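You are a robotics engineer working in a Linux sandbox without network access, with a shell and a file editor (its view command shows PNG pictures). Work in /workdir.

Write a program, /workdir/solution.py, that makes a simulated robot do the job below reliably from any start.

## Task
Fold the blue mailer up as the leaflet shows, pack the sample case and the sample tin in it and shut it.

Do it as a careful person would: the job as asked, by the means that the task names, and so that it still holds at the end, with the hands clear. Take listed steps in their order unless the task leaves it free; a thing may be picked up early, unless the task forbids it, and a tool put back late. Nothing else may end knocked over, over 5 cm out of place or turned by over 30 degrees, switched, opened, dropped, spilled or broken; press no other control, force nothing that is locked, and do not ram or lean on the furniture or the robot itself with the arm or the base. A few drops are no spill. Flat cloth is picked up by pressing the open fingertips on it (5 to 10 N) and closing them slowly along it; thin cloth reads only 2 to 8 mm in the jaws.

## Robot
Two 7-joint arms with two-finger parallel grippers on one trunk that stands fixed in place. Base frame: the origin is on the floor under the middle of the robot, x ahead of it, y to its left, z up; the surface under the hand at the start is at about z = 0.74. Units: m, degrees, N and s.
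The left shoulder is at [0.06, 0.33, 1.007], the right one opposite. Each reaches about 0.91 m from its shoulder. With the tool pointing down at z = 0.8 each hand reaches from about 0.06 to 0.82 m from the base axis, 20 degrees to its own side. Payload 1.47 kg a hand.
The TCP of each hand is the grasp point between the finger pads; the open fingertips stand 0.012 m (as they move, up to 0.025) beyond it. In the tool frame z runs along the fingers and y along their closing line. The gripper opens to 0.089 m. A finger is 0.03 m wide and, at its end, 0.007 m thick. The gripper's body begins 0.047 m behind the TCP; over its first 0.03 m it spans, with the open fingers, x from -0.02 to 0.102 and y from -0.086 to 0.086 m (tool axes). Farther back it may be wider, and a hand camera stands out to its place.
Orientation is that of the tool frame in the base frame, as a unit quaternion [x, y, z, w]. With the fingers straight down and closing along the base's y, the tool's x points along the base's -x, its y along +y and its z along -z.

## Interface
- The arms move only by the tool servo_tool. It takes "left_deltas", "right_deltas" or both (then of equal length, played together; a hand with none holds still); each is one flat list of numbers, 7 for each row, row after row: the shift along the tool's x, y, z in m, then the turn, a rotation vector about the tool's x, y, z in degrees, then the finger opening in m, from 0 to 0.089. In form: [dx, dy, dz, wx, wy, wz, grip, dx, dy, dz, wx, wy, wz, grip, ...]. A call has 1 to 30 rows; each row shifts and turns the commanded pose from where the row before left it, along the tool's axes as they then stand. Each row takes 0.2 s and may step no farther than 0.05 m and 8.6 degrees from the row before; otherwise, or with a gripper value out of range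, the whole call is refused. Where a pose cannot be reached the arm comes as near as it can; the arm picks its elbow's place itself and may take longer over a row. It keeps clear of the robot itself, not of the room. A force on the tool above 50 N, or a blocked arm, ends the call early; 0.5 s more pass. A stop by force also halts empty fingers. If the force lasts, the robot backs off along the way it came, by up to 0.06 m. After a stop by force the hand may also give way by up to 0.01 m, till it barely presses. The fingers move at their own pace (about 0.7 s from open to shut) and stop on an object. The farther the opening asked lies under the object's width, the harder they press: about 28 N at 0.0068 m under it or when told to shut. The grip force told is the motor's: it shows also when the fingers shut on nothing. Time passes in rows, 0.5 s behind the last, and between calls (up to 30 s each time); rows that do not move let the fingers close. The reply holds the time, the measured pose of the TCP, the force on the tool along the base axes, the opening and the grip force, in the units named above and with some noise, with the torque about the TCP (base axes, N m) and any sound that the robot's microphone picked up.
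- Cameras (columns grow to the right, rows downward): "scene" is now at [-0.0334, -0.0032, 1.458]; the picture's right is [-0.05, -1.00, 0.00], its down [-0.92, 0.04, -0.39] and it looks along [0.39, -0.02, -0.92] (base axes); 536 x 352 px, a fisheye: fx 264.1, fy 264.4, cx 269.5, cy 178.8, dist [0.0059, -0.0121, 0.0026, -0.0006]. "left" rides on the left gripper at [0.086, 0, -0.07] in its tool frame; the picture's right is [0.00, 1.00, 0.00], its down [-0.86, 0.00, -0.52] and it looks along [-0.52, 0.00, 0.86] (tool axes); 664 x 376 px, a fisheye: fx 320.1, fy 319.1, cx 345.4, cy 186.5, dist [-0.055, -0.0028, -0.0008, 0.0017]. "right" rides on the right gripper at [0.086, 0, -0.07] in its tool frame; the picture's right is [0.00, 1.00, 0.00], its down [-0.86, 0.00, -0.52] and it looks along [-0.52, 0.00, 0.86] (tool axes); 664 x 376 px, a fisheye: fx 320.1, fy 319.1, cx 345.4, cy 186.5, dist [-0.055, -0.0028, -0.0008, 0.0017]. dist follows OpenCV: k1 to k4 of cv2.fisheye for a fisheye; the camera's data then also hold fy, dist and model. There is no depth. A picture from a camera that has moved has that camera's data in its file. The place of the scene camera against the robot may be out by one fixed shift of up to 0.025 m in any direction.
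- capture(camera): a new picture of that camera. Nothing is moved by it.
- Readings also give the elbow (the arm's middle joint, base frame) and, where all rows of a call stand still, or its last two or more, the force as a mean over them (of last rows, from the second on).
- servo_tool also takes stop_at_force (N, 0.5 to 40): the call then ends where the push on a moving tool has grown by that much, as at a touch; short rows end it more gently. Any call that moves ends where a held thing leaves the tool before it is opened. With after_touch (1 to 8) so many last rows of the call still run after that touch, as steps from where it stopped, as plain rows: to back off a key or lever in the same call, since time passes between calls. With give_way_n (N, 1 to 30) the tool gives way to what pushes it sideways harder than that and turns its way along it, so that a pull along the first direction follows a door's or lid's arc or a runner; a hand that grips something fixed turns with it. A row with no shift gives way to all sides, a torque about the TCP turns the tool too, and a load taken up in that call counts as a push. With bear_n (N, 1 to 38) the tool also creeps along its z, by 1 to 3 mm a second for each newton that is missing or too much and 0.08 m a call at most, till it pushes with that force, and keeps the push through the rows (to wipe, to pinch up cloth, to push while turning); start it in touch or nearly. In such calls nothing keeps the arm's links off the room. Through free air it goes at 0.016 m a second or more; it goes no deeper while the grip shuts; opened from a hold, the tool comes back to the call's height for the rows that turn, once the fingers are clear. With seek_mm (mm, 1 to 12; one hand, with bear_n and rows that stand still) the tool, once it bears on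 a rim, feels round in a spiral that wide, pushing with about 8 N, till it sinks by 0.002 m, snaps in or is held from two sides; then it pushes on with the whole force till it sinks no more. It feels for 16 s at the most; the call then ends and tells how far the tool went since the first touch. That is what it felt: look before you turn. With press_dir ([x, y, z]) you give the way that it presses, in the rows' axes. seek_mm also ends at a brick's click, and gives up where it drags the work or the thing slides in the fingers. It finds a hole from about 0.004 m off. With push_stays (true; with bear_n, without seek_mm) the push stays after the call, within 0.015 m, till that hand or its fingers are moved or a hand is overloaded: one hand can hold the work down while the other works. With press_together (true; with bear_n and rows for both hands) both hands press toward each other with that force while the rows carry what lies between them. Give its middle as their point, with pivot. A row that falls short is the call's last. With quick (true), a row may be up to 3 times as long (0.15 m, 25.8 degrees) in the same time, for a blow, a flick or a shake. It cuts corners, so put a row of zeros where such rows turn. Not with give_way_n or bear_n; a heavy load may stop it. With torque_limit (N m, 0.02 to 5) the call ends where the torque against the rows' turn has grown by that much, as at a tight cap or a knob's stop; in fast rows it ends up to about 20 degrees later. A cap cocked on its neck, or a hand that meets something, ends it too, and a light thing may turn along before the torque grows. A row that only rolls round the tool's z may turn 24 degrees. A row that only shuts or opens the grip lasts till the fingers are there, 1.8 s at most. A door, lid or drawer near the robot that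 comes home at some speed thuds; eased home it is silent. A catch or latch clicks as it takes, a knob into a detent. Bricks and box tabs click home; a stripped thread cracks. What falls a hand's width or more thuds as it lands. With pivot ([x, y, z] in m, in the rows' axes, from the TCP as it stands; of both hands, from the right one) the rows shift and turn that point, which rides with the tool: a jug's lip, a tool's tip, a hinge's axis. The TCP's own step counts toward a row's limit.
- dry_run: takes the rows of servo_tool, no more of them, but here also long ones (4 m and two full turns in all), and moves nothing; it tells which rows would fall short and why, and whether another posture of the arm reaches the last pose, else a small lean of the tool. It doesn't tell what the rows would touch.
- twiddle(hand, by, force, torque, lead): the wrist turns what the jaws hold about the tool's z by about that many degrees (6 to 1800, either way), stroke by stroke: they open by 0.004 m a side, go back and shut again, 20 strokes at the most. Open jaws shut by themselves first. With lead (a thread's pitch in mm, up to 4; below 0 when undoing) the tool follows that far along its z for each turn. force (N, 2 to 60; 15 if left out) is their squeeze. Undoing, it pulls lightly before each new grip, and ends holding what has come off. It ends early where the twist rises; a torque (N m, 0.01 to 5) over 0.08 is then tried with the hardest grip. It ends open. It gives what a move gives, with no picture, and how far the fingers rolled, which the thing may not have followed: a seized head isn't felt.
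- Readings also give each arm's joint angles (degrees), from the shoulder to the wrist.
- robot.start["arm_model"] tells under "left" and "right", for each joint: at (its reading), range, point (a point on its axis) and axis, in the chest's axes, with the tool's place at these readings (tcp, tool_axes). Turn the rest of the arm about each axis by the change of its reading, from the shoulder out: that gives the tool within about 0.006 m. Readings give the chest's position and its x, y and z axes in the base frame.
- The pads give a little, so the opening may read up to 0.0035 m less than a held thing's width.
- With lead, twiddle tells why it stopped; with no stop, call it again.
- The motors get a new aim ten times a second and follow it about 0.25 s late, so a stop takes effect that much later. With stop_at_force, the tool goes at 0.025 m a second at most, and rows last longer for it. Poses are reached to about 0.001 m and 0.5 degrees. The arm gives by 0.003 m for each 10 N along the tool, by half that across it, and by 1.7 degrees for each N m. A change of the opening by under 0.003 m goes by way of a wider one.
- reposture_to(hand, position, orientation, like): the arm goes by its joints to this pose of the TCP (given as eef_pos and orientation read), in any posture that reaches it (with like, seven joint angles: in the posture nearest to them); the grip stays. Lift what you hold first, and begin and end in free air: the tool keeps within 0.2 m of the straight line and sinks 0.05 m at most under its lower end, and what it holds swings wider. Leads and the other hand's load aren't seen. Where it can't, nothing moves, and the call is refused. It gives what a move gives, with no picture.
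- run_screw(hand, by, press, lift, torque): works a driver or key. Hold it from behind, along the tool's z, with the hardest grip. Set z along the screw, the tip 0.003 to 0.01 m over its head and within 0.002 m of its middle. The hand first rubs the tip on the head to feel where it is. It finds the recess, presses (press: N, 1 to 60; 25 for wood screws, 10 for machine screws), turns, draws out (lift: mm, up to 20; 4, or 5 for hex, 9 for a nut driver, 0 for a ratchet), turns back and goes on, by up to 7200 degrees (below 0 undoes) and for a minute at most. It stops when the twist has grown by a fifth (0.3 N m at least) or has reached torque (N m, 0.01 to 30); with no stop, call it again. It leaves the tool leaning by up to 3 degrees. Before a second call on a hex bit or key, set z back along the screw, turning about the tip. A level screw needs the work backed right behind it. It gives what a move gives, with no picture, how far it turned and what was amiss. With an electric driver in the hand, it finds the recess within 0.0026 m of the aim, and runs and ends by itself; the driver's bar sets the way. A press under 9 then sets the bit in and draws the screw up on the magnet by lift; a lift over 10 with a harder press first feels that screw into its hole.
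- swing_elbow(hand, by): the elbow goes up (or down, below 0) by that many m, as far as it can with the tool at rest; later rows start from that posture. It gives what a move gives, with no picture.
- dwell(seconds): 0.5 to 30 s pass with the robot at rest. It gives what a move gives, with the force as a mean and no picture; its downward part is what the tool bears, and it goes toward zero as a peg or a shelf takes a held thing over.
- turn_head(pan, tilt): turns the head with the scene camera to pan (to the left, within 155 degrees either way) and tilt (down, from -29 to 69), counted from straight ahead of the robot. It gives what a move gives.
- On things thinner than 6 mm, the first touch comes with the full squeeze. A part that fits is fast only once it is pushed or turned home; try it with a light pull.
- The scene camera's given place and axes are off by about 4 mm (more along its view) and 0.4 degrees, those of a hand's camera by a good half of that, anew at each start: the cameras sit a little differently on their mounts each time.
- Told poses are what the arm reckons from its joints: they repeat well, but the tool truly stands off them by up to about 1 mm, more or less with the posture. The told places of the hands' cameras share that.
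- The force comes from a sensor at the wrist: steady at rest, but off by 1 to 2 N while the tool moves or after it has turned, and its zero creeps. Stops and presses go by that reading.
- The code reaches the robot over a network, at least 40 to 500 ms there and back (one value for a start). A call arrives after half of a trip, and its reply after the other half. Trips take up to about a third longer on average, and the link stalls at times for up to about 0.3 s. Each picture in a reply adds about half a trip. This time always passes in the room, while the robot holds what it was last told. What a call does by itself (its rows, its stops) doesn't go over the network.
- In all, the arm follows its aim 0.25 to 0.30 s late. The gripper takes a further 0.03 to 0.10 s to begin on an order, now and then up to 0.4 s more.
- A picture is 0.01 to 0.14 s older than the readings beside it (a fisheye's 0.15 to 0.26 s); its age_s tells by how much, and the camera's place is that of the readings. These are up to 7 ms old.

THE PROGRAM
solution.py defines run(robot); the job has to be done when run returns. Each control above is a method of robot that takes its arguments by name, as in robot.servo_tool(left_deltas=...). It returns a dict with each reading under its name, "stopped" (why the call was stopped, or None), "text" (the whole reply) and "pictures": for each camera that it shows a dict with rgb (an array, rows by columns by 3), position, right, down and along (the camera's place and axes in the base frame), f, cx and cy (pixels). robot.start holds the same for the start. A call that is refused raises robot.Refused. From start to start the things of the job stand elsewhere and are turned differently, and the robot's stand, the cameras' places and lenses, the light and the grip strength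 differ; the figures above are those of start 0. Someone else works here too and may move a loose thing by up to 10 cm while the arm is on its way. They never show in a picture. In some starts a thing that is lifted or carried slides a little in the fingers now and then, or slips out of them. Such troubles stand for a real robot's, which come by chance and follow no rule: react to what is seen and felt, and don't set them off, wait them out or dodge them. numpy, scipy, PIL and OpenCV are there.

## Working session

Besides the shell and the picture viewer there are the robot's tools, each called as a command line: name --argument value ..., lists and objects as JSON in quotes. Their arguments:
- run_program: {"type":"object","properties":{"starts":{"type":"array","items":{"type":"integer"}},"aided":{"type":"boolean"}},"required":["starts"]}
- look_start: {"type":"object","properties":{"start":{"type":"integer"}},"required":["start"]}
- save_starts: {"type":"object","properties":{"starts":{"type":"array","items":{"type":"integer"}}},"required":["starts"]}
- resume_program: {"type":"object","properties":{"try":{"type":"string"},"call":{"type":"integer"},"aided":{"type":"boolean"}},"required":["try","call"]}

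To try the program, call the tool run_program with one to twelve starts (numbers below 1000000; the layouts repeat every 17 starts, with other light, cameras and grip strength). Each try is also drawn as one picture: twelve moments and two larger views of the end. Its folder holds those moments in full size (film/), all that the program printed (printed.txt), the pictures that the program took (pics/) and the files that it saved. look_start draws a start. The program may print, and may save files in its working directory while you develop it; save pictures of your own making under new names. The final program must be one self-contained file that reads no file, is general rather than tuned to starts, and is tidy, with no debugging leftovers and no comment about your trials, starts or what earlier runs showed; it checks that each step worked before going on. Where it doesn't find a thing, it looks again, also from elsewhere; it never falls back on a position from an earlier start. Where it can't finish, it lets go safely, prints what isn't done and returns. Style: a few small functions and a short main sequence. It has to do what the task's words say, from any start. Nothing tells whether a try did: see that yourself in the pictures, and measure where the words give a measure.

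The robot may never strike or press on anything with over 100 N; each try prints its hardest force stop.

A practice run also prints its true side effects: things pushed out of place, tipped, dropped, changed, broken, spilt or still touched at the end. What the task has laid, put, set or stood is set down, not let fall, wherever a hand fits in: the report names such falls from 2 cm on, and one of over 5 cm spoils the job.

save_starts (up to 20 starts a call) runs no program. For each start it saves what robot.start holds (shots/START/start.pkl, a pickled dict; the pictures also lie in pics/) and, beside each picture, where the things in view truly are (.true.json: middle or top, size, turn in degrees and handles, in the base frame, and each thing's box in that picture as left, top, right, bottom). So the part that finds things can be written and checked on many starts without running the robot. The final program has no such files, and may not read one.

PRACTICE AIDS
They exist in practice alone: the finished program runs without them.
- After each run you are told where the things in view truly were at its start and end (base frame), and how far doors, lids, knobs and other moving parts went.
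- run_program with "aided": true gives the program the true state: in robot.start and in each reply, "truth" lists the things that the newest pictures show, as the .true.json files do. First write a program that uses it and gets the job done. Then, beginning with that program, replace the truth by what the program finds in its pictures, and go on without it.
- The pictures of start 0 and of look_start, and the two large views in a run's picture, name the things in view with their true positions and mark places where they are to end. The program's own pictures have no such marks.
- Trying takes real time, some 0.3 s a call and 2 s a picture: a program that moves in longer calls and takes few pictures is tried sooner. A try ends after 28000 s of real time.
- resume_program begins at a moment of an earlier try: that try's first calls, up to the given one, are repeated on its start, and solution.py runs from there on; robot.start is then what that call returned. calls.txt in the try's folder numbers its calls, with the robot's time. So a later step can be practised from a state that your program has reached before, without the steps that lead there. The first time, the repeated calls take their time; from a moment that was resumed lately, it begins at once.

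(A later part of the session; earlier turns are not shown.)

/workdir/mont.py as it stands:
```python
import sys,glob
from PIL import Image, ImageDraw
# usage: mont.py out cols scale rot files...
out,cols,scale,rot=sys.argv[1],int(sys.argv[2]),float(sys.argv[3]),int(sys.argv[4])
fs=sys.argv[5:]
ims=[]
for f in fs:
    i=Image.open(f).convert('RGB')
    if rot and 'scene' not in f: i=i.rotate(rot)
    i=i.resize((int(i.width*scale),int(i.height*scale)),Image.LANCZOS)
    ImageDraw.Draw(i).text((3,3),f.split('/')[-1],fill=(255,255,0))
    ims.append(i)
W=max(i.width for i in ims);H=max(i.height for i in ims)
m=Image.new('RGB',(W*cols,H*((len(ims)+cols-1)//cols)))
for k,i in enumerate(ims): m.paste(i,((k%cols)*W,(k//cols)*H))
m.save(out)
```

View /workdir/v/a.png

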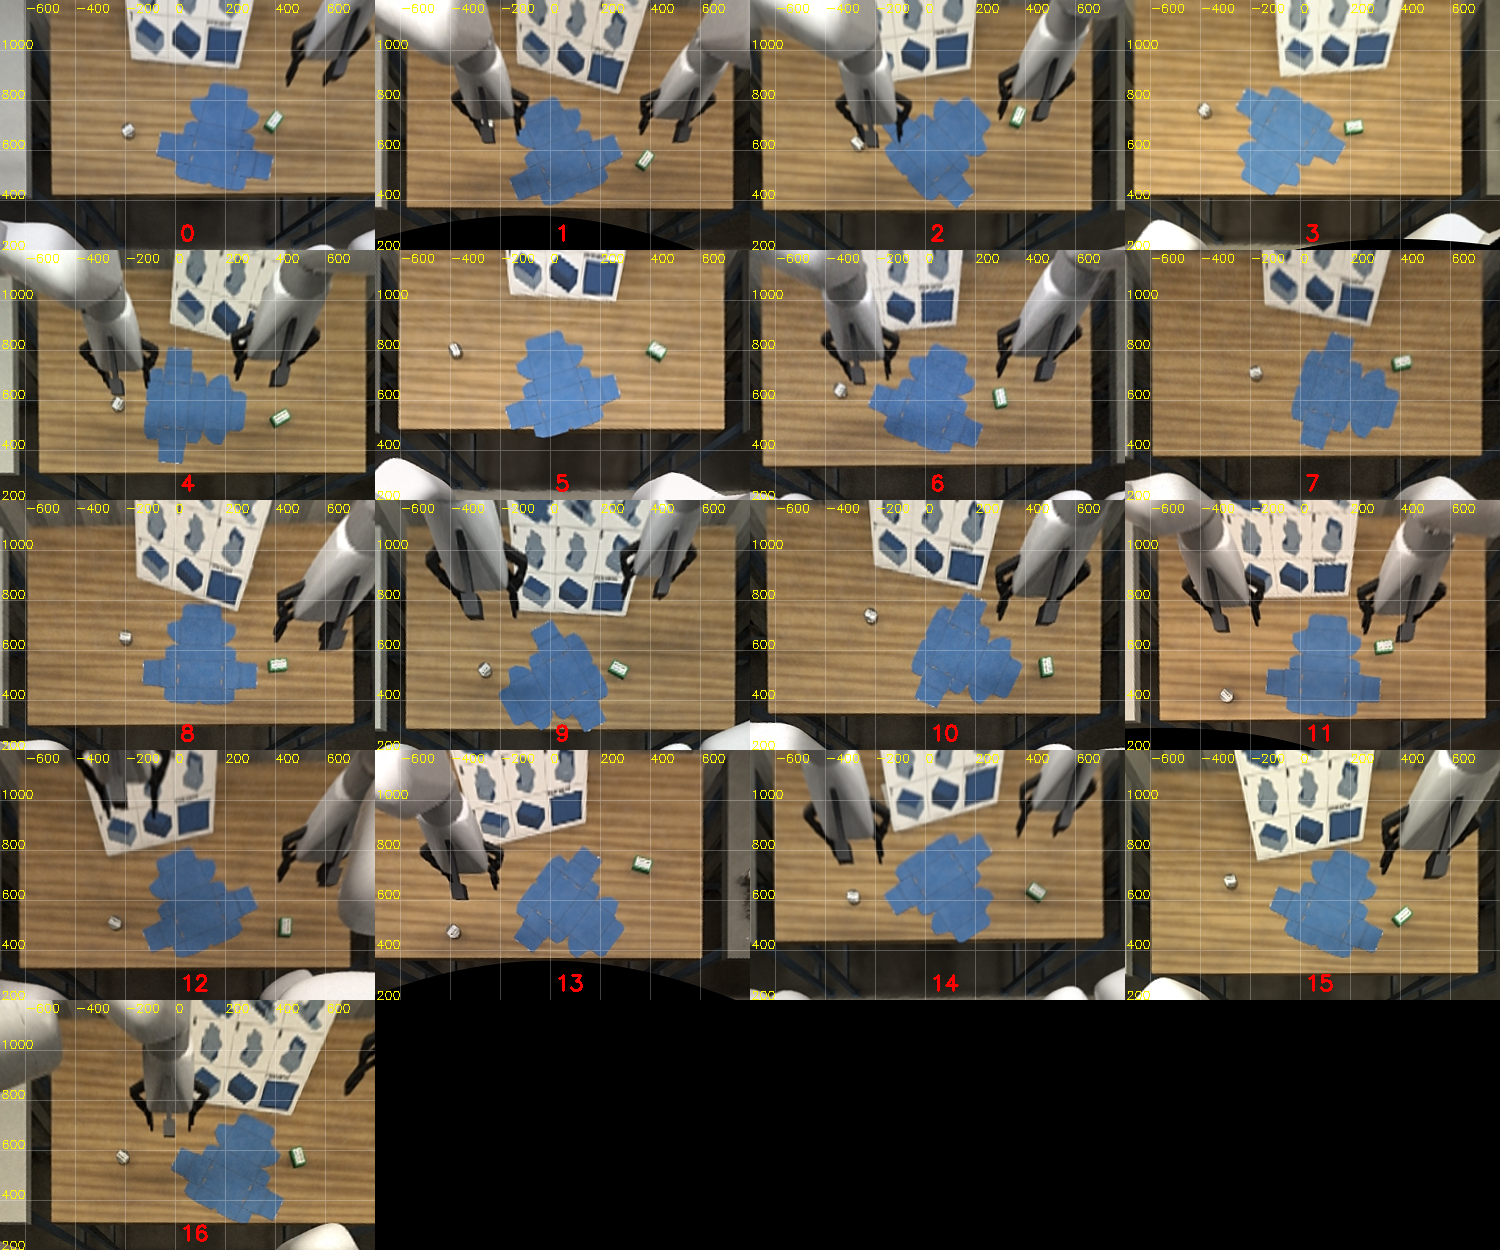

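```bash
cd /workdir && cat > src/base.py <<'EOF'
import numpy as np
import cv2
from scipy.optimize import least_squares
from scipy.spatial.transform import Rotation as Rot
np.set_printoptions(precision=1, suppress=True, linewidth=200)

HANDS = ("left", "right")
OPEN = 0.089

def unit(v):
    v = np.asarray(v, float)
    return v / np.linalg.norm(v)

def frame(z, x):
    z = unit(z)
    x = unit(np.asarray(x, float) - np.dot(x, z) * z)
    return np.column_stack([x, np.cross(z, x), z])

def turn(axis, deg):
    return Rot.from_rotvec(unit(axis) * deg, degrees=True).as_matrix()

def tip_len(g):
    return np.sqrt(0.055 ** 2 - (g / 2 - 0.009) ** 2) - 0.030

def sind(a): return np.sin(np.radians(a))
def cosd(a): return np.cos(np.radians(a))

class Bot:
    def __init__(self, robot, model=None):
        self.robot = robot
        self.last = dict(robot.start)
        self.model = robot.start.get("arm_model")
        self.pos, self.rot, self.grip = {}, {}, {}
        for h in HANDS:
            self.sync(h)
            self.grip[h] = min(OPEN, max(0, self.last[h + "_opening"]))
        self.o = np.array([0, 0, 0.74]); self.M = np.eye(3)

    def fk(self, h, q):
        m = self.model[h]
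        R, t = np.eye(3), np.array(self.last["chest position"])
        for p, a, d in zip(np.array(m["point"]), m["axis"], np.subtract(q, m["at"])):
            Q = turn(a, d)
            t = t + R @ (p - Q @ p)
            R = R @ Q
        return R @ m["tcp"] + t, R @ np.array(m["tool_axes"]).T

    def ik(self, h, P, T, q0=None):
        lo, hi = np.array(self.model[h]["range"]).T
        best = None
        for j7 in (-90, 0, 90):
            s = np.array([30, 20, 0, 100, 0, 50, j7], float) if q0 is None else np.array(q0, float)
            def f(q):
                p, R = self.fk(h, q)
                return np.r_[p - P, 0.3 * Rot.from_matrix(T.T @ R).as_rotvec(), 1e-3 * np.radians(q - s) * [.3, .3, 2, .3, 1, .3, .1]]
            r = least_squares(f, s, bounds=(lo, hi), max_nfev=40)
            if best is None or r.cost < best.cost: best = r
        return best.x

    def sync(self, h):
        self.pos[h] = np.array(self.last[h + "_eef_pos"], float)
        self.rot[h] = Rot.from_quat(self.last[h + "_orientation"]).as_matrix()

    def rows(self, h, poses):
        p, R = self.pos[h], self.rot[h]
        out = []
        for q, S, g in poses:
            out += list(R.T @ (q - p)) + list(Rot.from_matrix(R.T @ S).as_rotvec(degrees=True)) + [g]
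            p, R = q, S
        return [float(x) for x in out]

    def tcp(self, tip, R, g):
        """tip in mailer mm, R in mailer axes, g in mm"""
        S = self.M @ R
        return self.o + self.M @ np.asarray(tip, float) / 1000 - S[:, 2] * tip_len(g / 1000), S, g / 1000

    def tip(self, h):
        R = Rot.from_quat(self.last[h + "_orientation"]).as_matrix()
        p = np.array(self.last[h + "_eef_pos"]) + R[:, 2] * tip_len(self.last[h + "_opening"])
        return self.M.T @ (p - self.o) * 1000

    def aim(self, h):
        return self.M.T @ (self.pos[h] + self.rot[h][:, 2] * tip_len(self.grip[h]) - self.o) * 1000, self.M.T @ self.rot[h], self.grip[h] * 1000

    def force(self, h):
        return self.M.T @ np.array(self.last[h + "_force"])

    def dense(self, h, way, step=40, ang=8.0):
        p, R, g = self.aim(h)
        out = []
        for w in way:
            w = w if isinstance(w, tuple) else (w,)
            q = np.asarray(w[0], float)
            S = R if len(w) < 2 or w[1] is None else w[1]
            k = g if len(w) < 3 else w[2]
            rv = Rot.from_matrix(R.T @ S).as_rotvec()
            n = int(max(1, np.ceil(np.linalg.norm(q - p) / step), np.ceil(np.degrees(np.linalg.norm(rv)) / ang), np.ceil(abs(k - g) / 20)))
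            out += [self.tcp(p + (q - p) * i / n, R @ Rot.from_rotvec(rv * i / n).as_matrix(), min(89, max(0, g + (k - g) * i / n))) for i in range(1, n + 1)]
            p, R, g = q, S, k
        return out

    def play(self, plans, **kw):
        n = max(len(p) for p in plans.values())
        plans = {h: p + [p[-1]] * (n - len(p)) for h, p in plans.items()}
        for i in range(0, n, 30):
            r = self.robot.servo_tool(**{h + "_deltas": self.rows(h, p[i:i + 30]) for h, p in plans.items()}, **kw)
            self.note(r)
            for h, p in plans.items():
                self.pos[h], self.rot[h], self.grip[h] = p[i:i + 30][-1]
                if r["stopped"] or "bear_n" in kw or 'out of reach' in r['text']:
                    self.sync(h)
            if r["stopped"]:
                break
        return r

    def note(self, r):
        self.last.update(r)
        for l in r['text'].split('\n'):
            if l.split(':')[0] not in r and 'allow a turn' not in l and l != 'taken': print('   |', l)

    def go(self, h, *way, step=40, ang=8.0, **kw):
        return self.play({h: self.dense(h, way, step, ang)}, **kw)

    def posture(self, h, tip, R, q0=None):
        P, S, _ = self.tcp(tip, R, self.grip[h] * 1000)
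        q = self.ik(h, P, S, q0)
        r = self.robot.reposture_to(hand=h, position=P.tolist(), orientation=Rot.from_matrix(S).as_quat().tolist(), like=q.tolist())
        self.note(r); self.sync(h)

    def look(self, *cams):
        for c in cams:
            r = self.robot.capture(camera=c); self.note(r)
        return r['pictures'][c]

    def truth(self):
        return {t['name'].replace('blue mailer ', ''): t for t in self.last.get('truth', [])}

    def set_frame(self):
        m = self.truth()['blue mailer']
        self.o = np.array([*m['centre'][:2], 0.74]); self.M = turn([0, 0, 1], m['yaw'])

    def show(self, label, hands=HANDS):
        T = self.truth()
        ab = lambda n: ''.join(w[0] for w in n.split())
        s = ' '.join('%s=%.0f' % (ab(n), T[n]['now']) for n in sorted(T) if 'now' in T[n] and abs(T[n]['now']) > 0.6)
        m = T.get('blue mailer', {})
        print(label, 't=%.0f' % self.last['clock'], *['%s %s F%s g%.1f' % (h[0].upper(), self.tip(h), self.force(h), self.last[h + '_opening'] * 1000) for h in hands], '|', m.get('centre'), m.get('yaw'), m.get('tilt'), s)
EOF
cat > src/e2.py <<'EOF'
def run(robot):
    b = Bot(robot); b.set_frame()
    robot.turn_head(pan=-10, tilt=50)
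    DL = frame([0,0,-1],[-1,0,0]); DR = frame([0,0,-1],[1,0,0])
    b.posture('left', [-125,20,200], DL); print(b.last['left_joint angles'])
    b.posture('right', [60,-124,250], frame([0,0,-1],[0,-1,0]) @ turn([0,0,1],-45)); print(b.last['right_joint angles'])
    b.look('scene','right','left'); print(sorted(b.truth()))
    b.go('left', ([-125,20,15], DL, 40)); b.show('above')
    b.go('left', [-125,20,-5], step=2, stop_at_force=4); b.show('touch')
    b.play({'left':[(b.pos['left'],b.rot['left'],b.grip['left'])]*8}, bear_n=20, push_stays=True); b.show('bear')
    print(b.last['left_joint angles'])
    # right hand: side face of the shut fingers against the right lid wing's edge
    b.go('right', ([160,-78,100], DR, 0), [160,-78,10]); b.show('above')
    b.go('right', [160,-78,-5], step=1, stop_at_force=3); b.show('touch')
    z0 = b.tip('right')[2]
    b.go('right', [160,-78,z0+0.8]); b.show('up')
    b.go('right', [145,-78,z0+0.8], step=1, stop_at_force=4); b.show('edge')
    b.look('right')
    p = b.tip('right'); L = 48.5
    for a0,a1 in ((0,10),(10,20),(20,40),(40,60)):
        b.go('right', *[p + [L*(cosd(a)-1)-1.0+3*sind(a),0,L*sind(a)*0.95] for a in np.arange(a0+2.5,a1+.1,2.5)]); b.show('arc%d'%a1)
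        b.look('left'); b.show('arc%d'%a1)
    b.go('right', p+[0,0,30],step=10); b.look('left','scene'); b.show('released')
    b.note(robot.dwell(seconds=10)); b.look('left'); b.show('later')
    print(b.last['right_joint angles'])
EOF
cat src/base.py src/e2.py > solution.py
```

```text
(no output)
```

run_program --starts '[0]' --aided true

```text
start 0: the program ran to its end; ended at 49 s after 27 calls; force stops 0; side effects: sample mailer left side is still touched; picture: runs/003_start0/film.png
truly, at the start (base frame, m): blue mailer middle [0.565, -0.143, 0.741], turned -103.0 degrees; sample case middle [0.688, -0.37, 0.749], turned -36.0 degrees; blue mailer inside top [0.569, -0.144, 0.743], turned -103.0 degrees; sample tin middle [0.654, 0.193, 0.749], turned 126.0 degrees; blue mailer right inner wall middle [0.522, -0.332, 0.741], turned to 0.0 degrees (shut 90.0, open 0.0); blue mailer right wall top middle [0.53, -0.299, 0.741], turned to 0.0 degrees (shut 90.0, open 0.0); blue mailer right outer wall middle [0.537, -0.265, 0.741], turned to -0.0 degrees (shut 90.0, open 0.0); blue mailer right back ear middle [0.622, -0.273, 0.741], turned to 0.0 degrees (shut 90.0, open 0.0); blue mailer right lid wing middle [0.707, -0.283, 0.741], turned to 0.0 degrees (shut 90.0, open 0.0); blue mailer right front ear middle [0.458, -0.235, 0.741], turned to -0.0 degrees (shut 90.0, open 0.0); blue mailer back wall middle [0.649, -0.162, 0.741], turned to -0.0 degrees (shut 90.0, open 0.0); blue mailer lid middle [0.73, -0.181, 0.741], turned to -0.0 degrees (shut 90.0, open 0.0); blue mailer front wall middle [0.482, -0.124, 0.741], turned to 0.0 degrees (shut 90.0, open 0.0); blue mailer tuck flap middle [0.809, -0.198, 0.741], turned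 to -0.0 degrees (shut 90.0, open 0.0); blue mailer left back ear middle [0.672, -0.051, 0.741], turned to 0.0 degrees (shut 90.0, open 0.0); blue mailer left outer wall middle [0.593, -0.021, 0.741], turned to -0.0 degrees (shut 90.0, open 0.0)
truly, at the end (base frame, m): blue mailer middle [0.566, -0.144, 0.741], turned -103.0 degrees; sample case middle [0.688, -0.37, 0.749], turned -36.0 degrees; blue mailer inside top [0.57, -0.145, 0.743], turned -103.0 degrees; sample tin middle [0.654, 0.193, 0.749], turned 126.0 degrees; blue mailer left outer wall middle [0.594, -0.022, 0.741], turned to -0.0 degrees (shut 90.0, open 0.0); blue mailer left wall top middle [0.602, 0.012, 0.741], turned to 0.5 degrees (shut 90.0, open 0.0); blue mailer right front ear middle [0.459, -0.235, 0.747], turned to 12.1 degrees (shut 90.0, open 0.0); blue mailer left back ear middle [0.674, -0.052, 0.742], turned to 1.4 degrees (shut 90.0, open 0.0); blue mailer left inner wall middle [0.61, 0.045, 0.742], turned to -0.0 degrees (shut 90.0, open 0.0); blue mailer right wall top middle [0.53, -0.3, 0.742], turned to -0.0 degrees (shut 90.0, open 0.0); blue mailer right outer wall middle [0.538, -0.266, 0.742], turned to -0.0 degrees (shut 90.0, open 0.0); blue mailer right inner wall middle [0.523, -0.333, 0.742], turned to -0.0 degrees (shut 90.0, open 0.0); blue mailer left front ear middle [0.51, -0.014, 0.742], turned to 1.4 degrees (shut 90.0, open 0.0); blue mailer back wall middle [0.65, -0.163, 0.741], turned to 0.0 degrees (shut 90.0, open 0.0); blue mailer left lid wing middle [0.755, -0.079, 0.742], turned to 1.2 degrees (shut 90.0, open 0.0); blue mailer front wall middle [0.483, -0.125, 0.742], turned to 0.0 degrees (shut 90.0, open 0.0)
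truly, parts that move: blue mailer right inner wall turns from 90 (shut) to 0 (open) degrees: 0 at the start, 0 to 0 on the way, -0 at the end; blue mailer right wall top turns from 90 (shut) to 0 (open) degrees: 0 at the start, 0 to 0 on the way, -0 at the end; blue mailer right outer wall turns from 90 (shut) to 0 (open) degrees: -0 at the start, -0 to -0 on the way, -0 at the end; blue mailer right back ear turns from 90 (shut) to 0 (open) degrees: 0 at the start, 0 to 0 on the way, -0 at the end; blue mailer right lid wing turns from 90 (shut) to 0 (open) degrees: 0 at the start, 0 to 0 on the way, 0 at the end; blue mailer right front ear turns from 90 (shut) to 0 (open) degrees: -0 at the start, -0 to 34.7 on the way, 12.1 at the end; blue mailer back wall turns from 90 (shut) to 0 (open) degrees: -0 at the start, -0 to -0 on the way, 0 at the end; blue mailer lid turns from 90 (shut) to 0 (open) degrees: -0 at the start, -0 to -0 on the way, -0 at the end
2.7] F[-0.3 -0.2  0.7] g39.6 R [  60.1 -124.2  249.7] F[-0.8 -0.3 -0.5] g88.7 | [0.565, -0.143, 0.741] -103.0 0 
bear t=19 L [-124.7   22.8    2. ] F[-2.3 -6.7 19.4] g41.7 R [  60.1 -124.7  249.9] F[-0.6 -0.2 -0.3] g88.7 | [0.566, -0.144, 0.741] -103.0 0 
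[32.6, 51.0, 0.0, 74.9, 0.0, 53.9, 109.6]
above t=21 L [-124.7   22.8    2. ] F[-2.3 -6.8 19.5] g41.7 R [160.5 -78.   10.2] F[-1.2 -0.1 -0.3] g0.0 | [0.566, -0.144, 0.741] -103.0 0 
touch t=24 L [-124.7   22.8    2. ] F[-2.8 -6.7 19.4] g41.7 R [160.  -78.7   0.2] F[ 0.2 -0.7  1.8] g0.0 | [0.566, -0.144, 0.741] -103.0 0 
up t=25 L [-124.7   22.9    2. ] F[-2.8 -6.7 19.5] g41.7 R [160.  -78.1   0.3] F[-0.3 -0.1  0.3] g0.0 | [0.566, -0.144, 0.741] -103.0 0 
edge t=28 L [-124.6   22.9    2. ] F[-2.7 -6.5 19.5] g41.7 R [155.3 -77.3   1.4] F[0.3 0.4 0.2] g0.0 | [0.566, -0.144, 0.741] -103.0 0 
arc10 t=29 L [-124.6   23.1    2. ] F[-2.4 -6.2 19.2] g41.7 R [155.  -77.7   8.4] F[ 2.5 -0.9 -0.3] g0.0 | [0.566, -0.144, 0.742] -103.0 1 rfe=6
arc10 t=29 L [-124.6   23.1    2. ] F[-2.4 -6.2 19.2] g41.7 R [155.  -77.7   8.4] F[ 2.5 -0.9 -0.3] g0.0 | [0.566, -0.144, 0.742] -103.0 1 rfe=6
arc20 t=31 L [-124.6   23.1    1.9] F[-2.4 -6.  19.1] g41.1 R [154.  -77.8  16.7] F[ 3.6 -1.1  0. ] g0.0 | [0.566, -0.144, 0.743] -103.0 1 lbe=1 lfe=1 llw=1 low=1 rfe=13
arc20 t=31 L [-124.6   23.1    1.9] F[-2.4 -6.  19.1] g41.1 R [154.  -77.8  16.7] F[ 3.6 -1.1  0. ] g0.0 | [0.566, -0.144, 0.743] -103.0 1 lbe=1 lfe=1 llw=1 low=1 rfe=13
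arc40 t=34 L [-124.6   23.3    1.9] F[-2.3 -6.  19.2] g41.1 R [145.5 -77.4  31.1] F[2.8 0.4 1. ] g0.0 | [0.566, -0.144, 0.741] -103.0 0 lbe=1 lfe=1 llw=1 rfe=35
arc40 t=34 L [-124.6   23.3    1.9] F[-2.3 -6.  19.2] g41.1 R [145.5 -77.4  31.1] F[2.8 0.4 1. ] g0.0 | [0.566, -0.144, 0.741] -103.0 0 lbe=1 lfe=1 llw=1 rfe=35
arc60 t=36 L [-124.6   23.3    1.9] F[-2.3 -5.7 19.1] g41.1 R [132.6 -78.1  41.1] F[0.2 0.1 0.2] g0.0 | [0.566, -0.144, 0.741] -103.0 0 lbe=1 lfe=1 llw=1 rfe=12
arc60 t=36 L [-124.6   23.3    1.9] F[-2.3 -5.7 19.1] g41.1 R [132.6 -78.1  41.1] F[0.2 0.1 0.2] g0.0 | [0.566, -0.144, 0.741] -103.0 0 lbe=1 lfe=1 llw=1 rfe=12
released t=38 L [-124.6   23.3    1.9] F[-2.5 -5.7 19.2] g41.1 R [156.  -77.5  31.3] F[ 0.2 -0.1  0.3] g0.0 | [0.566, -0.144, 0.741] -103.0 0 lbe=1 lfe=1 llw=1 rfe=12
later t=49 L [-124.4   23.5    2.3] F[-1.6 -5.4 19. ] g41.1 R [155.6 -77.8  30.7] F[-0.1 -0.4  0.2] g0.0 | [0.566, -0.144, 0.741] -103.0 0 lbe=1 lfe=1 llw=1 rfe=12
[21.9, 5.2, -14.1, 143.7, 2.5, 31.2, 108.9]
```

```bash
cd /workdir; R=$(ls -d runs/* | tail -1); cat $R/printed.txt; ls $R/pics/*.png
```

```text
[32.4, 40.6, 0.7, 61.5, -0.6, 78.0, 110.1]
[25.2, -14.2, -2.1, 126.0, -0.6, 68.2, 171.5]
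['back wall', 'blue mailer', 'front wall', 'inside', 'left back ear', 'left front ear', 'left inner wall', 'left lid wing', 'left outer wall', 'left wall top', 'lid', 'right front ear', 'right outer wall', 'right wall top', 'sample case', 'sample tin']
above t=14 L [-125.3   20.9   16.1] F[-0.1 -0.2  0.2] g39.6 R [  60.1 -124.2  249.7] F[-0.4  0.1 -0.2] g88.7 | [0.565, -0.143, 0.741] -103.0 0 
touch t=16 L [-125.1   21.3    2.7] F[-0.3 -0.2  0.7] g39.6 R [  60.1 -124.2  249.7] F[-0.8 -0.3 -0.5] g88.7 | [0.565, -0.143, 0.741] -103.0 0 
bear t=19 L [-124.7   22.8    2. ] F[-2.3 -6.7 19.4] g41.7 R [  60.1 -124.7  249.9] F[-0.6 -0.2 -0.3] g88.7 | [0.566, -0.144, 0.741] -103.0 0 
[32.6, 51.0, 0.0, 74.9, 0.0, 53.9, 109.6]
above t=21 L [-124.7   22.8    2. ] F[-2.3 -6.8 19.5] g41.7 R [160.5 -78.   10.2] F[-1.2 -0.1 -0.3] g0.0 | [0.566, -0.144, 0.741] -103.0 0 
touch t=24 L [-124.7   22.8    2. ] F[-2.8 -6.7 19.4] g41.7 R [160.  -78.7   0.2] F[ 0.2 -0.7  1.8] g0.0 | [0.566, -0.144, 0.741] -103.0 0 
up t=25 L [-124.7   22.9    2. ] F[-2.8 -6.7 19.5] g41.7 R [160.  -78.1   0.3] F[-0.3 -0.1  0.3] g0.0 | [0.566, -0.144, 0.741] -103.0 0 
edge t=28 L [-124.6   22.9    2. ] F[-2.7 -6.5 19.5] g41.7 R [155.3 -77.3   1.4] F[0.3 0.4 0.2] g0.0 | [0.566, -0.144, 0.741] -103.0 0 
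arc10 t=29 L [-124.6   23.1    2. ] F[-2.4 -6.2 19.2] g41.7 R [155.  -77.7   8.4] F[ 2.5 -0.9 -0.3] g0.0 | [0.566, -0.144, 0.742] -103.0 1 rfe=6
arc10 t=29 L [-124.6   23.1    2. ] F[-2.4 -6.2 19.2] g41.7 R [155.  -77.7   8.4] F[ 2.5 -0.9 -0.3] g0.0 | [0.566, -0.144, 0.742] -103.0 1 rfe=6
arc20 t=31 L [-124.6   23.1    1.9] F[-2.4 -6.  19.1] g41.1 R [154.  -77.8  16.7] F[ 3.6 -1.1  0. ] g0.0 | [0.566, -0.144, 0.743] -103.0 1 lbe=1 lfe=1 llw=1 low=1 rfe=13
arc20 t=31 L [-124.6   23.1    1.9] F[-2.4 -6.  19.1] g41.1 R [154.  -77.8  16.7] F[ 3.6 -1.1  0. ] g0.0 | [0.566, -0.144, 0.743] -103.0 1 lbe=1 lfe=1 llw=1 low=1 rfe=13
arc40 t=34 L [-124.6   23.3    1.9] F[-2.3 -6.  19.2] g41.1 R [145.5 -77.4  31.1] F[2.8 0.4 1. ] g0.0 | [0.566, -0.144, 0.741] -103.0 0 lbe=1 lfe=1 llw=1 rfe=35
arc40 t=34 L [-124.6   23.3    1.9] F[-2.3 -6.  19.2] g41.1 R [145.5 -77.4  31.1] F[2.8 0.4 1. ] g0.0 | [0.566, -0.144, 0.741] -103.0 0 lbe=1 lfe=1 llw=1 rfe=35
arc60 t=36 L [-124.6   23.3    1.9] F[-2.3 -5.7 19.1] g41.1 R [132.6 -78.1  41.1] F[0.2 0.1 0.2] g0.0 | [0.566, -0.144, 0.741] -103.0 0 lbe=1 lfe=1 llw=1 rfe=12
arc60 t=36 L [-124.6   23.3    1.9] F[-2.3 -5.7 19.1] g41.1 R [132.6 -78.1  41.1] F[0.2 0.1 0.2] g0.0 | [0.566, -0.144, 0.741] -103.0 0 lbe=1 lfe=1 llw=1 rfe=12
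released t=38 L [-124.6   23.3    1.9] F[-2.5 -5.7 19.2] g41.1 R [156.  -77.5  31.3] F[ 0.2 -0.1  0.3] g0.0 | [0.566, -0.144, 0.741] -103.0 0 lbe=1 lfe=1 llw=1 rfe=12
later t=49 L [-124.4   23.5    2.3] F[-1.6 -5.4 19. ] g41.1 R [155.6 -77.8  30.7] F[-0.1 -0.4  0.2] g0.0 | [0.566, -0.144, 0.741] -103.0 0 lbe=1 lfe=1 llw=1 rfe=12
[21.9, 5.2, -14.1, 143.7, 2.5, 31.2, 108.9]
runs/003_start0/pics/000_left.png
runs/003_start0/pics/000_right.png
runs/003_start0/pics/000_scene.png
runs/003_start0/pics/005_scene.png
runs/003_start0/pics/006_right.png
runs/003_start0/pics/007_left.png
runs/003_start0/pics/017_right.png
runs/003_start0/pics/019_left.png
runs/003_start0/pics/022_left.png
runs/003_start0/pics/024_left.png
runs/003_start0/pics/027_left.png
runs/003_start0/pics/029_left.png
runs/003_start0/pics/030_scene.png
runs/003_start0/pics/033_left.png
```

```bash
cd /workdir && cat >> src/base.py <<'EOF'

def print(*a, **k):
    with open('log.txt', 'a') as f:
        f.write(' '.join(str(x) for x in a) + '\n')

def hold(b, h, n=20, rows=8):
    b.play({h: [(b.pos[h], b.rot[h], b.grip[h])] * rows}, bear_n=n, push_stays=True)
EOF
cat > src/e3.py <<'EOF'
def run(robot):
    b = Bot(robot); b.set_frame()
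    robot.turn_head(pan=-10, tilt=50)
    DL = frame([0,0,-1],[-1,0,0]); DR = frame([0,0,-1],[1,0,0])
    b.posture('left', [-40,10,200], DL)
    b.posture('right', [160,-78,250], DR)
    b.go('left', ([-40,10,8], DL, 50))
    hold(b,'left',25,12); b.show('bear')
    b.look('scene','right','left')
    R=('right',)
    b.go('right', ([160,-78,100], DR, 0), [160,-78,10]); b.go('right',[160,-78,1.0],step=3)
    # ear: the corner of the fingertip's side pushes on the back of the ear
    L=49.5
    b.go('right',[15+90+L-1.5,-78,1.0],step=2); b.show('edge',R)
    b.go('right', *[[15+90+(L-1.5)*cosd(a)+1.5*sind(a),-78,1+L*sind(a)*0.9] for a in np.arange(3,31,3)]); b.show('arc',R)
    for a in (50,70,90,110,130,150):
        z=20 if a<=110 else 25*sind(a)
        u = 90+L*cosd(a)+1.5 if a<=90 else 90+z/np.tan(np.radians(a))+1.5/sind(a)
        b.go('right',[b.aim('right')[0][0],-78,z],[15+u,-78,z],step=4); b.show('ear %d'%a,R)
        b.go('right',[15+u+35,-78,z],step=8); b.show('   released',R)
    b.look('left','scene')
    b.go('right',[150,-78,60],[250,0,60],[250,0,10]); b.go('right',[250,0,1.0],step=3)
    b.look('right')
    L=131
    b.go('right',[15+93+L-1.5,0,1.0],step=2); b.show('edge',R)
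    for a0,a1 in ((0,5),(5,10),(10,20),(20,30),(30,40),(40,50)):
        b.go('right', *[[15+93+(L-2-a*0.05)*cosd(a)+1.5*sind(a),0,1+L*sind(a)*0.92] for a in np.arange(a0+1.25,a1+.1,1.25)]); b.show('arc%d'%a1,R)
    b.look('left','scene')
    b.go('right',[240,0,60],step=10); b.show('released')
EOF
cat src/base.py src/e3.py > solution.py
```

```text
(no output)
```

run_program --starts '[0]' --aided true

```text
start 0: the program ran to its end; ended at 74 s after 39 calls; force stops 0; side effects: sample mailer is still touched; picture: runs/004_start0/film.png
truly, at the start (base frame, m): blue mailer middle [0.565, -0.143, 0.741], turned -103.0 degrees; sample case middle [0.688, -0.37, 0.749], turned -36.0 degrees; blue mailer inside top [0.569, -0.144, 0.743], turned -103.0 degrees; sample tin middle [0.654, 0.193, 0.749], turned 126.0 degrees; blue mailer right inner wall middle [0.522, -0.332, 0.741], turned to 0.0 degrees (shut 90.0, open 0.0); blue mailer right wall top middle [0.53, -0.299, 0.741], turned to 0.0 degrees (shut 90.0, open 0.0); blue mailer right outer wall middle [0.537, -0.265, 0.741], turned to -0.0 degrees (shut 90.0, open 0.0); blue mailer right back ear middle [0.622, -0.273, 0.741], turned to 0.0 degrees (shut 90.0, open 0.0); blue mailer right lid wing middle [0.707, -0.283, 0.741], turned to 0.0 degrees (shut 90.0, open 0.0); blue mailer right front ear middle [0.458, -0.235, 0.741], turned to -0.0 degrees (shut 90.0, open 0.0); blue mailer back wall middle [0.649, -0.162, 0.741], turned to -0.0 degrees (shut 90.0, open 0.0); blue mailer lid middle [0.73, -0.181, 0.741], turned to -0.0 degrees (shut 90.0, open 0.0); blue mailer front wall middle [0.482, -0.124, 0.741], turned to 0.0 degrees (shut 90.0, open 0.0); blue mailer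 tuck flap middle [0.809, -0.198, 0.741], turned to -0.0 degrees (shut 90.0, open 0.0); blue mailer left back ear middle [0.672, -0.051, 0.741], turned to 0.0 degrees (shut 90.0, open 0.0); blue mailer left outer wall middle [0.593, -0.021, 0.741], turned to -0.0 degrees (shut 90.0, open 0.0)
truly, at the end (base frame, m): blue mailer middle [0.571, -0.142, 0.741], turned -105.0 degrees; sample case middle [0.688, -0.37, 0.749], turned -36.0 degrees; blue mailer inside top [0.575, -0.143, 0.743], turned -105.0 degrees; sample tin middle [0.654, 0.193, 0.749], turned 126.0 degrees; blue mailer back wall middle [0.654, -0.164, 0.741], turned to 0.0 degrees (shut 90.0, open 0.0); blue mailer left outer wall middle [0.603, -0.021, 0.742], turned to 0.2 degrees (shut 90.0, open 0.0); blue mailer right inner wall middle [0.521, -0.33, 0.742], turned to -0.0 degrees (shut 90.0, open 0.0); blue mailer front wall middle [0.488, -0.12, 0.742], turned to 0.0 degrees (shut 90.0, open 0.0); blue mailer left back ear middle [0.681, -0.054, 0.742], turned to 0.2 degrees (shut 90.0, open 0.0); blue mailer right wall top middle [0.53, -0.296, 0.742], turned to -0.1 degrees (shut 90.0, open 0.0); blue mailer left front ear middle [0.519, -0.01, 0.742], turned to 0.1 degrees (shut 90.0, open 0.0); blue mailer left wall top middle [0.612, 0.013, 0.742], turned to -0.0 degrees (shut 90.0, open 0.0); blue mailer right outer wall middle [0.539, -0.263, 0.742], turned to 0.1 degrees (shut 90.0, open 0.0); blue mailer left inner wall middle [0.621, 0.046, 0.742], turned to -0.0 degrees (shut 90.0, open 0.0); blue mailer lid middle [0.735, -0.185, 0.742], turned to -0.0 degrees (shut 90.0, open 0.0); blue mailer right back ear middle [0.623, -0.273, 0.742], turned to 0.0 degrees (shut 90.0, open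 0.0)
truly, parts that move: blue mailer right inner wall turns from 90 (shut) to 0 (open) degrees: 0 at the start, 0 to 0 on the way, -0 at the end; blue mailer right wall top turns from 90 (shut) to 0 (open) degrees: 0 at the start, -0.1 to 0 on the way, -0.1 at the end; blue mailer right outer wall turns from 90 (shut) to 0 (open) degrees: -0 at the start, -0 to 0.1 on the way, 0.1 at the end; blue mailer right back ear turns from 90 (shut) to 0 (open) degrees: 0 at the start, 0 to 0 on the way, 0 at the end; blue mailer right lid wing turns from 90 (shut) to 0 (open) degrees: 0 at the start, 0 to 0 on the way, 0 at the end; blue mailer right front ear turns from 90 (shut) to 0 (open) degrees: -0 at the start, -0 to 26.3 on the way, 8.1 at the end; blue mailer back wall turns from 90 (shut) to 0 (open) degrees: -0 at the start, -0 to -0 on the way, 0 at the end; blue mailer lid turns from 90 (shut) to 0 (open) degrees: -0 at the start, -0 to -0 on the way, -0 at the end
```

```bash
cd /workdir; R=$(ls -d runs/* | tail -1); cat $R/log.txt; python3 mont.py v/a.png 3 0.9 180 $(ls $R/pics/*.png | tail -n +4)
```

```text
bear t=15 L [-38.7  12.7   2.1] F[-4.6 -7.3 25.1] g52.4 R [159.9 -78.4 250.4] F[-1.3 -0.5 -0.6] g88.7 | [0.566, -0.144, 0.741] -103.0 0 
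edge t=21 R [155.8 -78.3   1. ] F[ 3.  -1.   0.6] g0.0 | [0.566, -0.144, 0.741] -103.0 0 
arc t=24 R [150.7 -78.3  23. ] F[ 4.9 -1.1  1.5] g0.0 | [0.566, -0.144, 0.741] -103.0 0 rfe=26
ear 50 t=25 R [145.1 -79.3  20. ] F[11.6 -2.8  3.8] g0.0 | [0.57, -0.141, 0.741] -105.0 0 rfe=20
   released t=28 R [173.8 -77.9  20.6] F[-1.7 -0.6 -0.2] g0.0 | [0.57, -0.141, 0.741] -105.0 0 rfe=8
ear 70 t=31 R [124.4 -78.4  20.2] F[-1.8 -0.6 -0.2] g0.0 | [0.57, -0.141, 0.741] -105.0 0 rfe=8
   released t=33 R [158.6 -77.9  20.6] F[-1.5 -0.9 -0.1] g0.0 | [0.571, -0.141, 0.741] -105.0 0 rfe=8
ear 90 t=36 R [107.1 -78.6  20. ] F[-1.  -0.6 -0.1] g0.0 | [0.571, -0.141, 0.741] -105.0 0 rfe=8
   released t=38 R [142.1 -78.4  20.3] F[-1.4 -0.6  0.2] g0.0 | [0.571, -0.141, 0.741] -105.0 0 rfe=8
ear 110 t=41 R [100.3 -78.5  20. ] F[-1.4 -0.6  0. ] g0.0 | [0.571, -0.141, 0.741] -105.0 0 rfe=8
   released t=43 R [134.7 -78.6  20.6] F[-1.4 -0.4  0. ] g0.0 | [0.571, -0.141, 0.741] -105.0 0 rfe=8
ear 130 t=46 R [ 92.  -78.6  19.2] F[-1.3 -0.7  0.2] g0.0 | [0.571, -0.141, 0.741] -105.0 0 rfe=8
   released t=48 R [127.7 -78.   19.2] F[-1.3 -0.6  0.3] g0.0 | [0.571, -0.141, 0.741] -105.0 0 rfe=8
ear 150 t=51 R [ 87.4 -78.5  13.2] F[-1.5 -0.6 -0.3] g0.0 | [0.571, -0.142, 0.741] -105.0 0 rfe=8
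   released t=52 R [122.2 -78.1  13. ] F[-1.3 -0.6 -0.3] g0.0 | [0.571, -0.142, 0.741] -105.0 0 rfe=8
edge t=59 R [238.2   0.5   2.1] F[-1.2 -0.6  0. ] g0.0 | [0.571, -0.142, 0.741] -105.0 0 rfe=8
arc5 t=61 R [237.3  -0.2  12.2] F[-1.2 -0.8  0.1] g0.0 | [0.571, -0.142, 0.741] -105.0 0 rfe=8
arc10 t=62 R [235.2  -0.4  22.3] F[-1.4 -0.6  0. ] g0.0 | [0.571, -0.142, 0.741] -105.0 0 rfe=8
arc20 t=64 R [229.6   0.2  42.9] F[-1.4 -0.9  0. ] g0.0 | [0.571, -0.142, 0.741] -105.0 0 rfe=8
arc30 t=67 R [219.9   0.3  61.8] F[-1.2 -0.6  0.1] g0.0 | [0.571, -0.142, 0.741] -105.0 0 rfe=8
arc40 t=69 R [207.1   0.1  79. ] F[-1.5 -0.7 -0.2] g0.0 | [0.571, -0.142, 0.741] -105.0 0 rfe=8
arc50 t=72 R [191.3   0.2  93.9] F[-1.4 -0.5  0. ] g0.0 | [0.571, -0.142, 0.741] -105.0 0 rfe=8
released t=74 L [-38.6  15.8   1.4] F[-4.3 -3.5 23.9] g52.0 R [241.4  -0.5  60.4] F[-1.1 -0.8  0.3] g0.0 | [0.571, -0.142, 0.741] -105.0 0 
```

View /workdir/v/a.png

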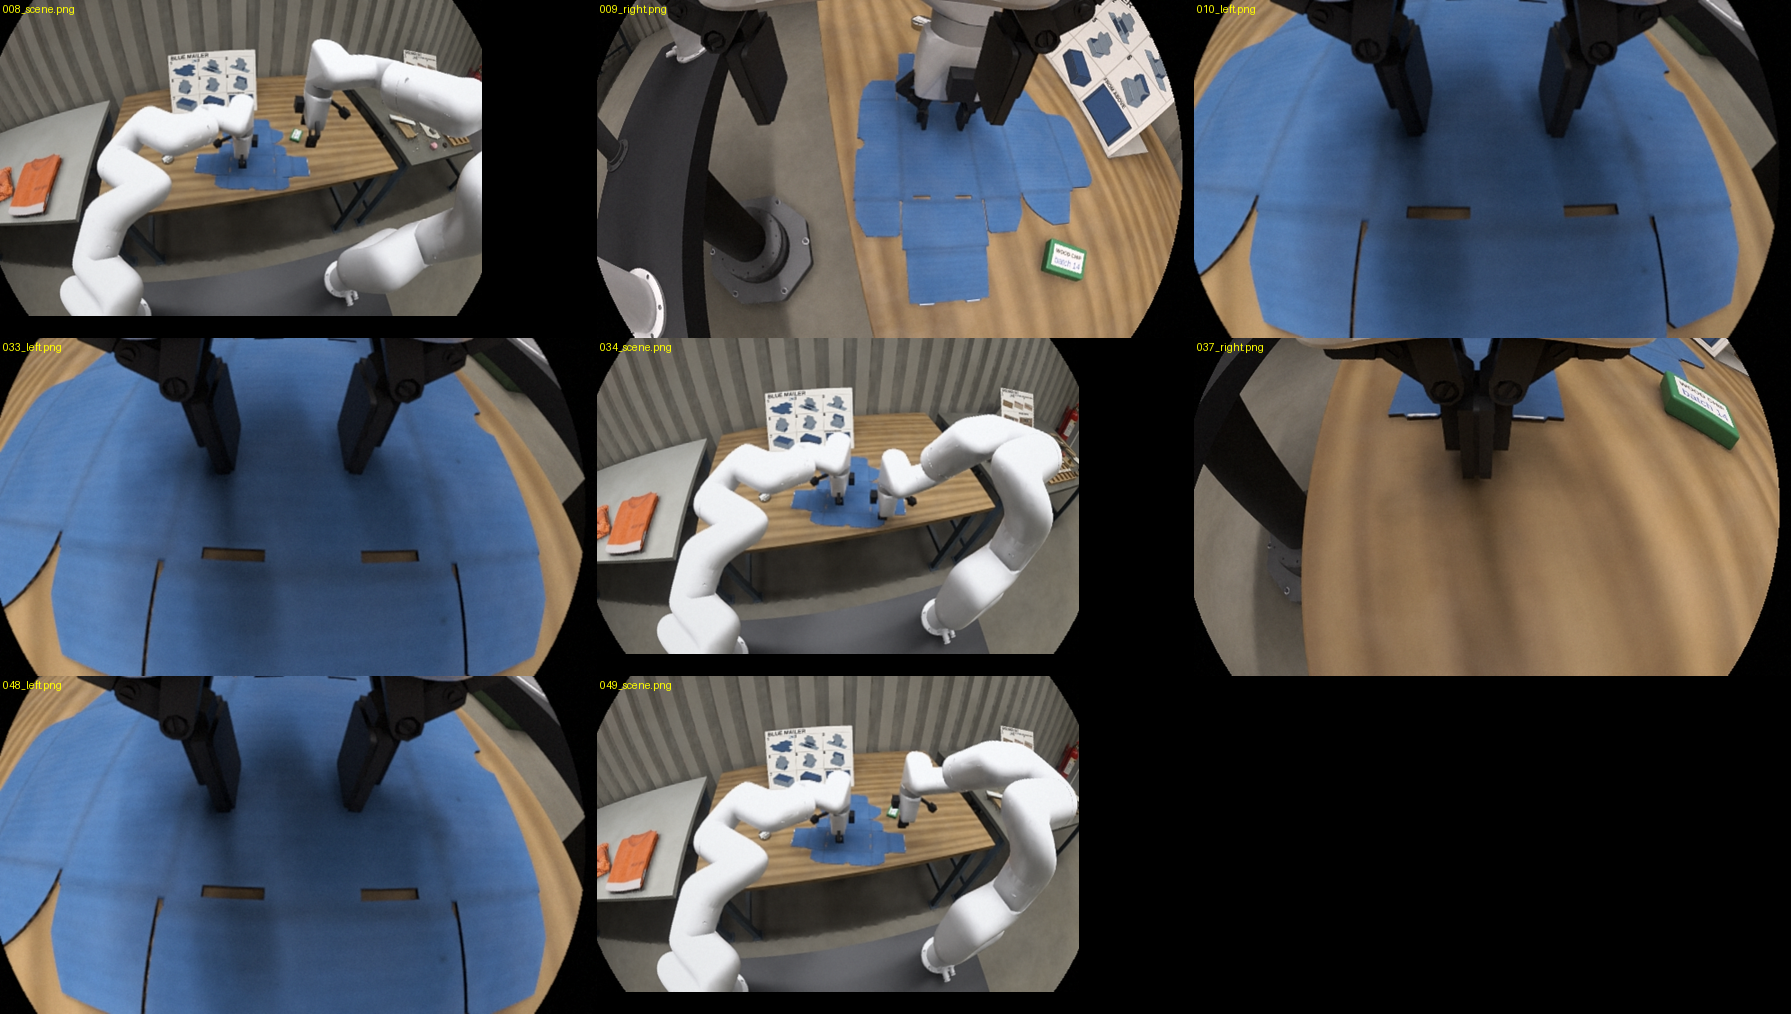

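```bash
cd /workdir && cat >> src/base.py <<'EOF'

UP = np.array([0, 0, 1.0])
def pad(E, d, tau, side, g=89):
    """pose with the tip edge of the outer finger's pad at E; the tool leans toward d by tau"""
    d = unit(d)
    n = -d * cosd(tau) + UP * sind(tau)
    return np.asarray(E, float) + n * g / 2, frame(-d * sind(tau) - UP * cosd(tau), side), g

def nick(b, h, H, d, L, side, top=30, press=3.0):
    H = np.array([*H, 0.0]); d = unit(d)
    P = lambda r, z, t=6: pad(H + d * r + UP * z, d, t, side)
    b.go(h, P(L + 6, 40), P(L + 6, 8))
    b.go(h, P(L + 6, 0), P(L - press, 0), step=3); b.show('edge', (h,))
    b.go(h, *[P((L - press) * cosd(a), 1 + (L - press) * sind(a)) for a in np.linspace(0, top, 8)[1:]]); b.show('nicked', (h,))
EOF
cat > src/e4.py <<'EOF'
def run(robot):
    b = Bot(robot); b.set_frame()
    f = robot.start['pictures']['scene']['f']; print('f', f)
    robot.turn_head(pan=-10, tilt=50)
    DL = frame([0,0,-1],[-1,0,0]); DR = frame([0,0,-1],[1,0,0])
    R=('right',)
    if f == 264.1:
        b.posture('left', [-110,0,200], DL)
        b.posture('right', [60,-80,250], DR)
        b.go('left', ([-110,0,8], DL, 80)); b.go('left',[-110,0,-5],step=4); b.show('hold')
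        b.look('scene','right')
        H=np.array([50,-54,0]); d=np.array([0,-1,0]); side=[1,0,0]; L=63
        nick(b,'right',H[:2],d,L,side)
        P = lambda r, z, t=45: pad(H + d * r + UP * z, d, t, side)
        b.go('right',P(L+10,25,6),P(L+10,15),P(L+6,6.5),step=10); b.show('released',R)
        b.go('right',P(L-8,6.5),P(35,15),step=5); b.show('scooped',R)
        b.look('right')
        for a in (60,90,120,150,175):
            if a<=90: e=(35*cosd(a)+1.5*sind(a),1.5+35*sind(a))
            else: e=(45*cosd(a)+1.5*sind(a)-(5 if a>135 else 0),3+45*sind(a)+(5 if a>135 else 0))
            way=[P(35,35)]+([P(0,45)] if a>90 else [])+([P(-25,42)] if a>120 else [])
            b.go('right',*way,P(*e),step=8); b.show('fold %d'%a,R)
            b.go('right',*way[::-1],P(70,35),step=12); b.show('   released',R)
        b.look('scene','right')
        b.go('right',*way,P(*e),step=8); b.show('fold %d'%a,R)
        b.note(robot.dwell(seconds=15)); b.show('dwell',R)
        b.go('right',*way[::-1],P(70,35),step=12); b.show('   released',R)
        b.note(robot.dwell(seconds=8)); b.show('dwell')
    else:
        b.posture('left', [0,0,200], DL)
        b.posture('right', [200,0,250], frame([0,0,-1],[0,1,0]))
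        b.go('left', ([0,0,8], DL, 80)); b.go('left',[0,0,-5],step=4); b.show('hold')
        b.look('scene','right')
        H=np.array([93,0,0]); d=np.array([1,0,0]); side=[0,1,0]; L=131
        nick(b,'right',H[:2],d,L,side,top=25,press=4)
        P = lambda r, z, t=45: pad(H + d * r + UP * z, d, t, side)
        b.go('right',P(L+10,45,6),P(L+10,15),P(L+6,6.5),step=10); b.show('released',R)
        b.go('right',P(L-8,6.5),P(L-30,20),step=5); b.show('scooped',R)
        b.go('right',P(70,60),step=8); b.show('up',R)
        b.look('scene','right')
        b.go('right',P(L+10,30),step=12); b.show('released',R)
EOF
cat src/base.py src/e4.py > solution.py
```

```text
(no output)
```

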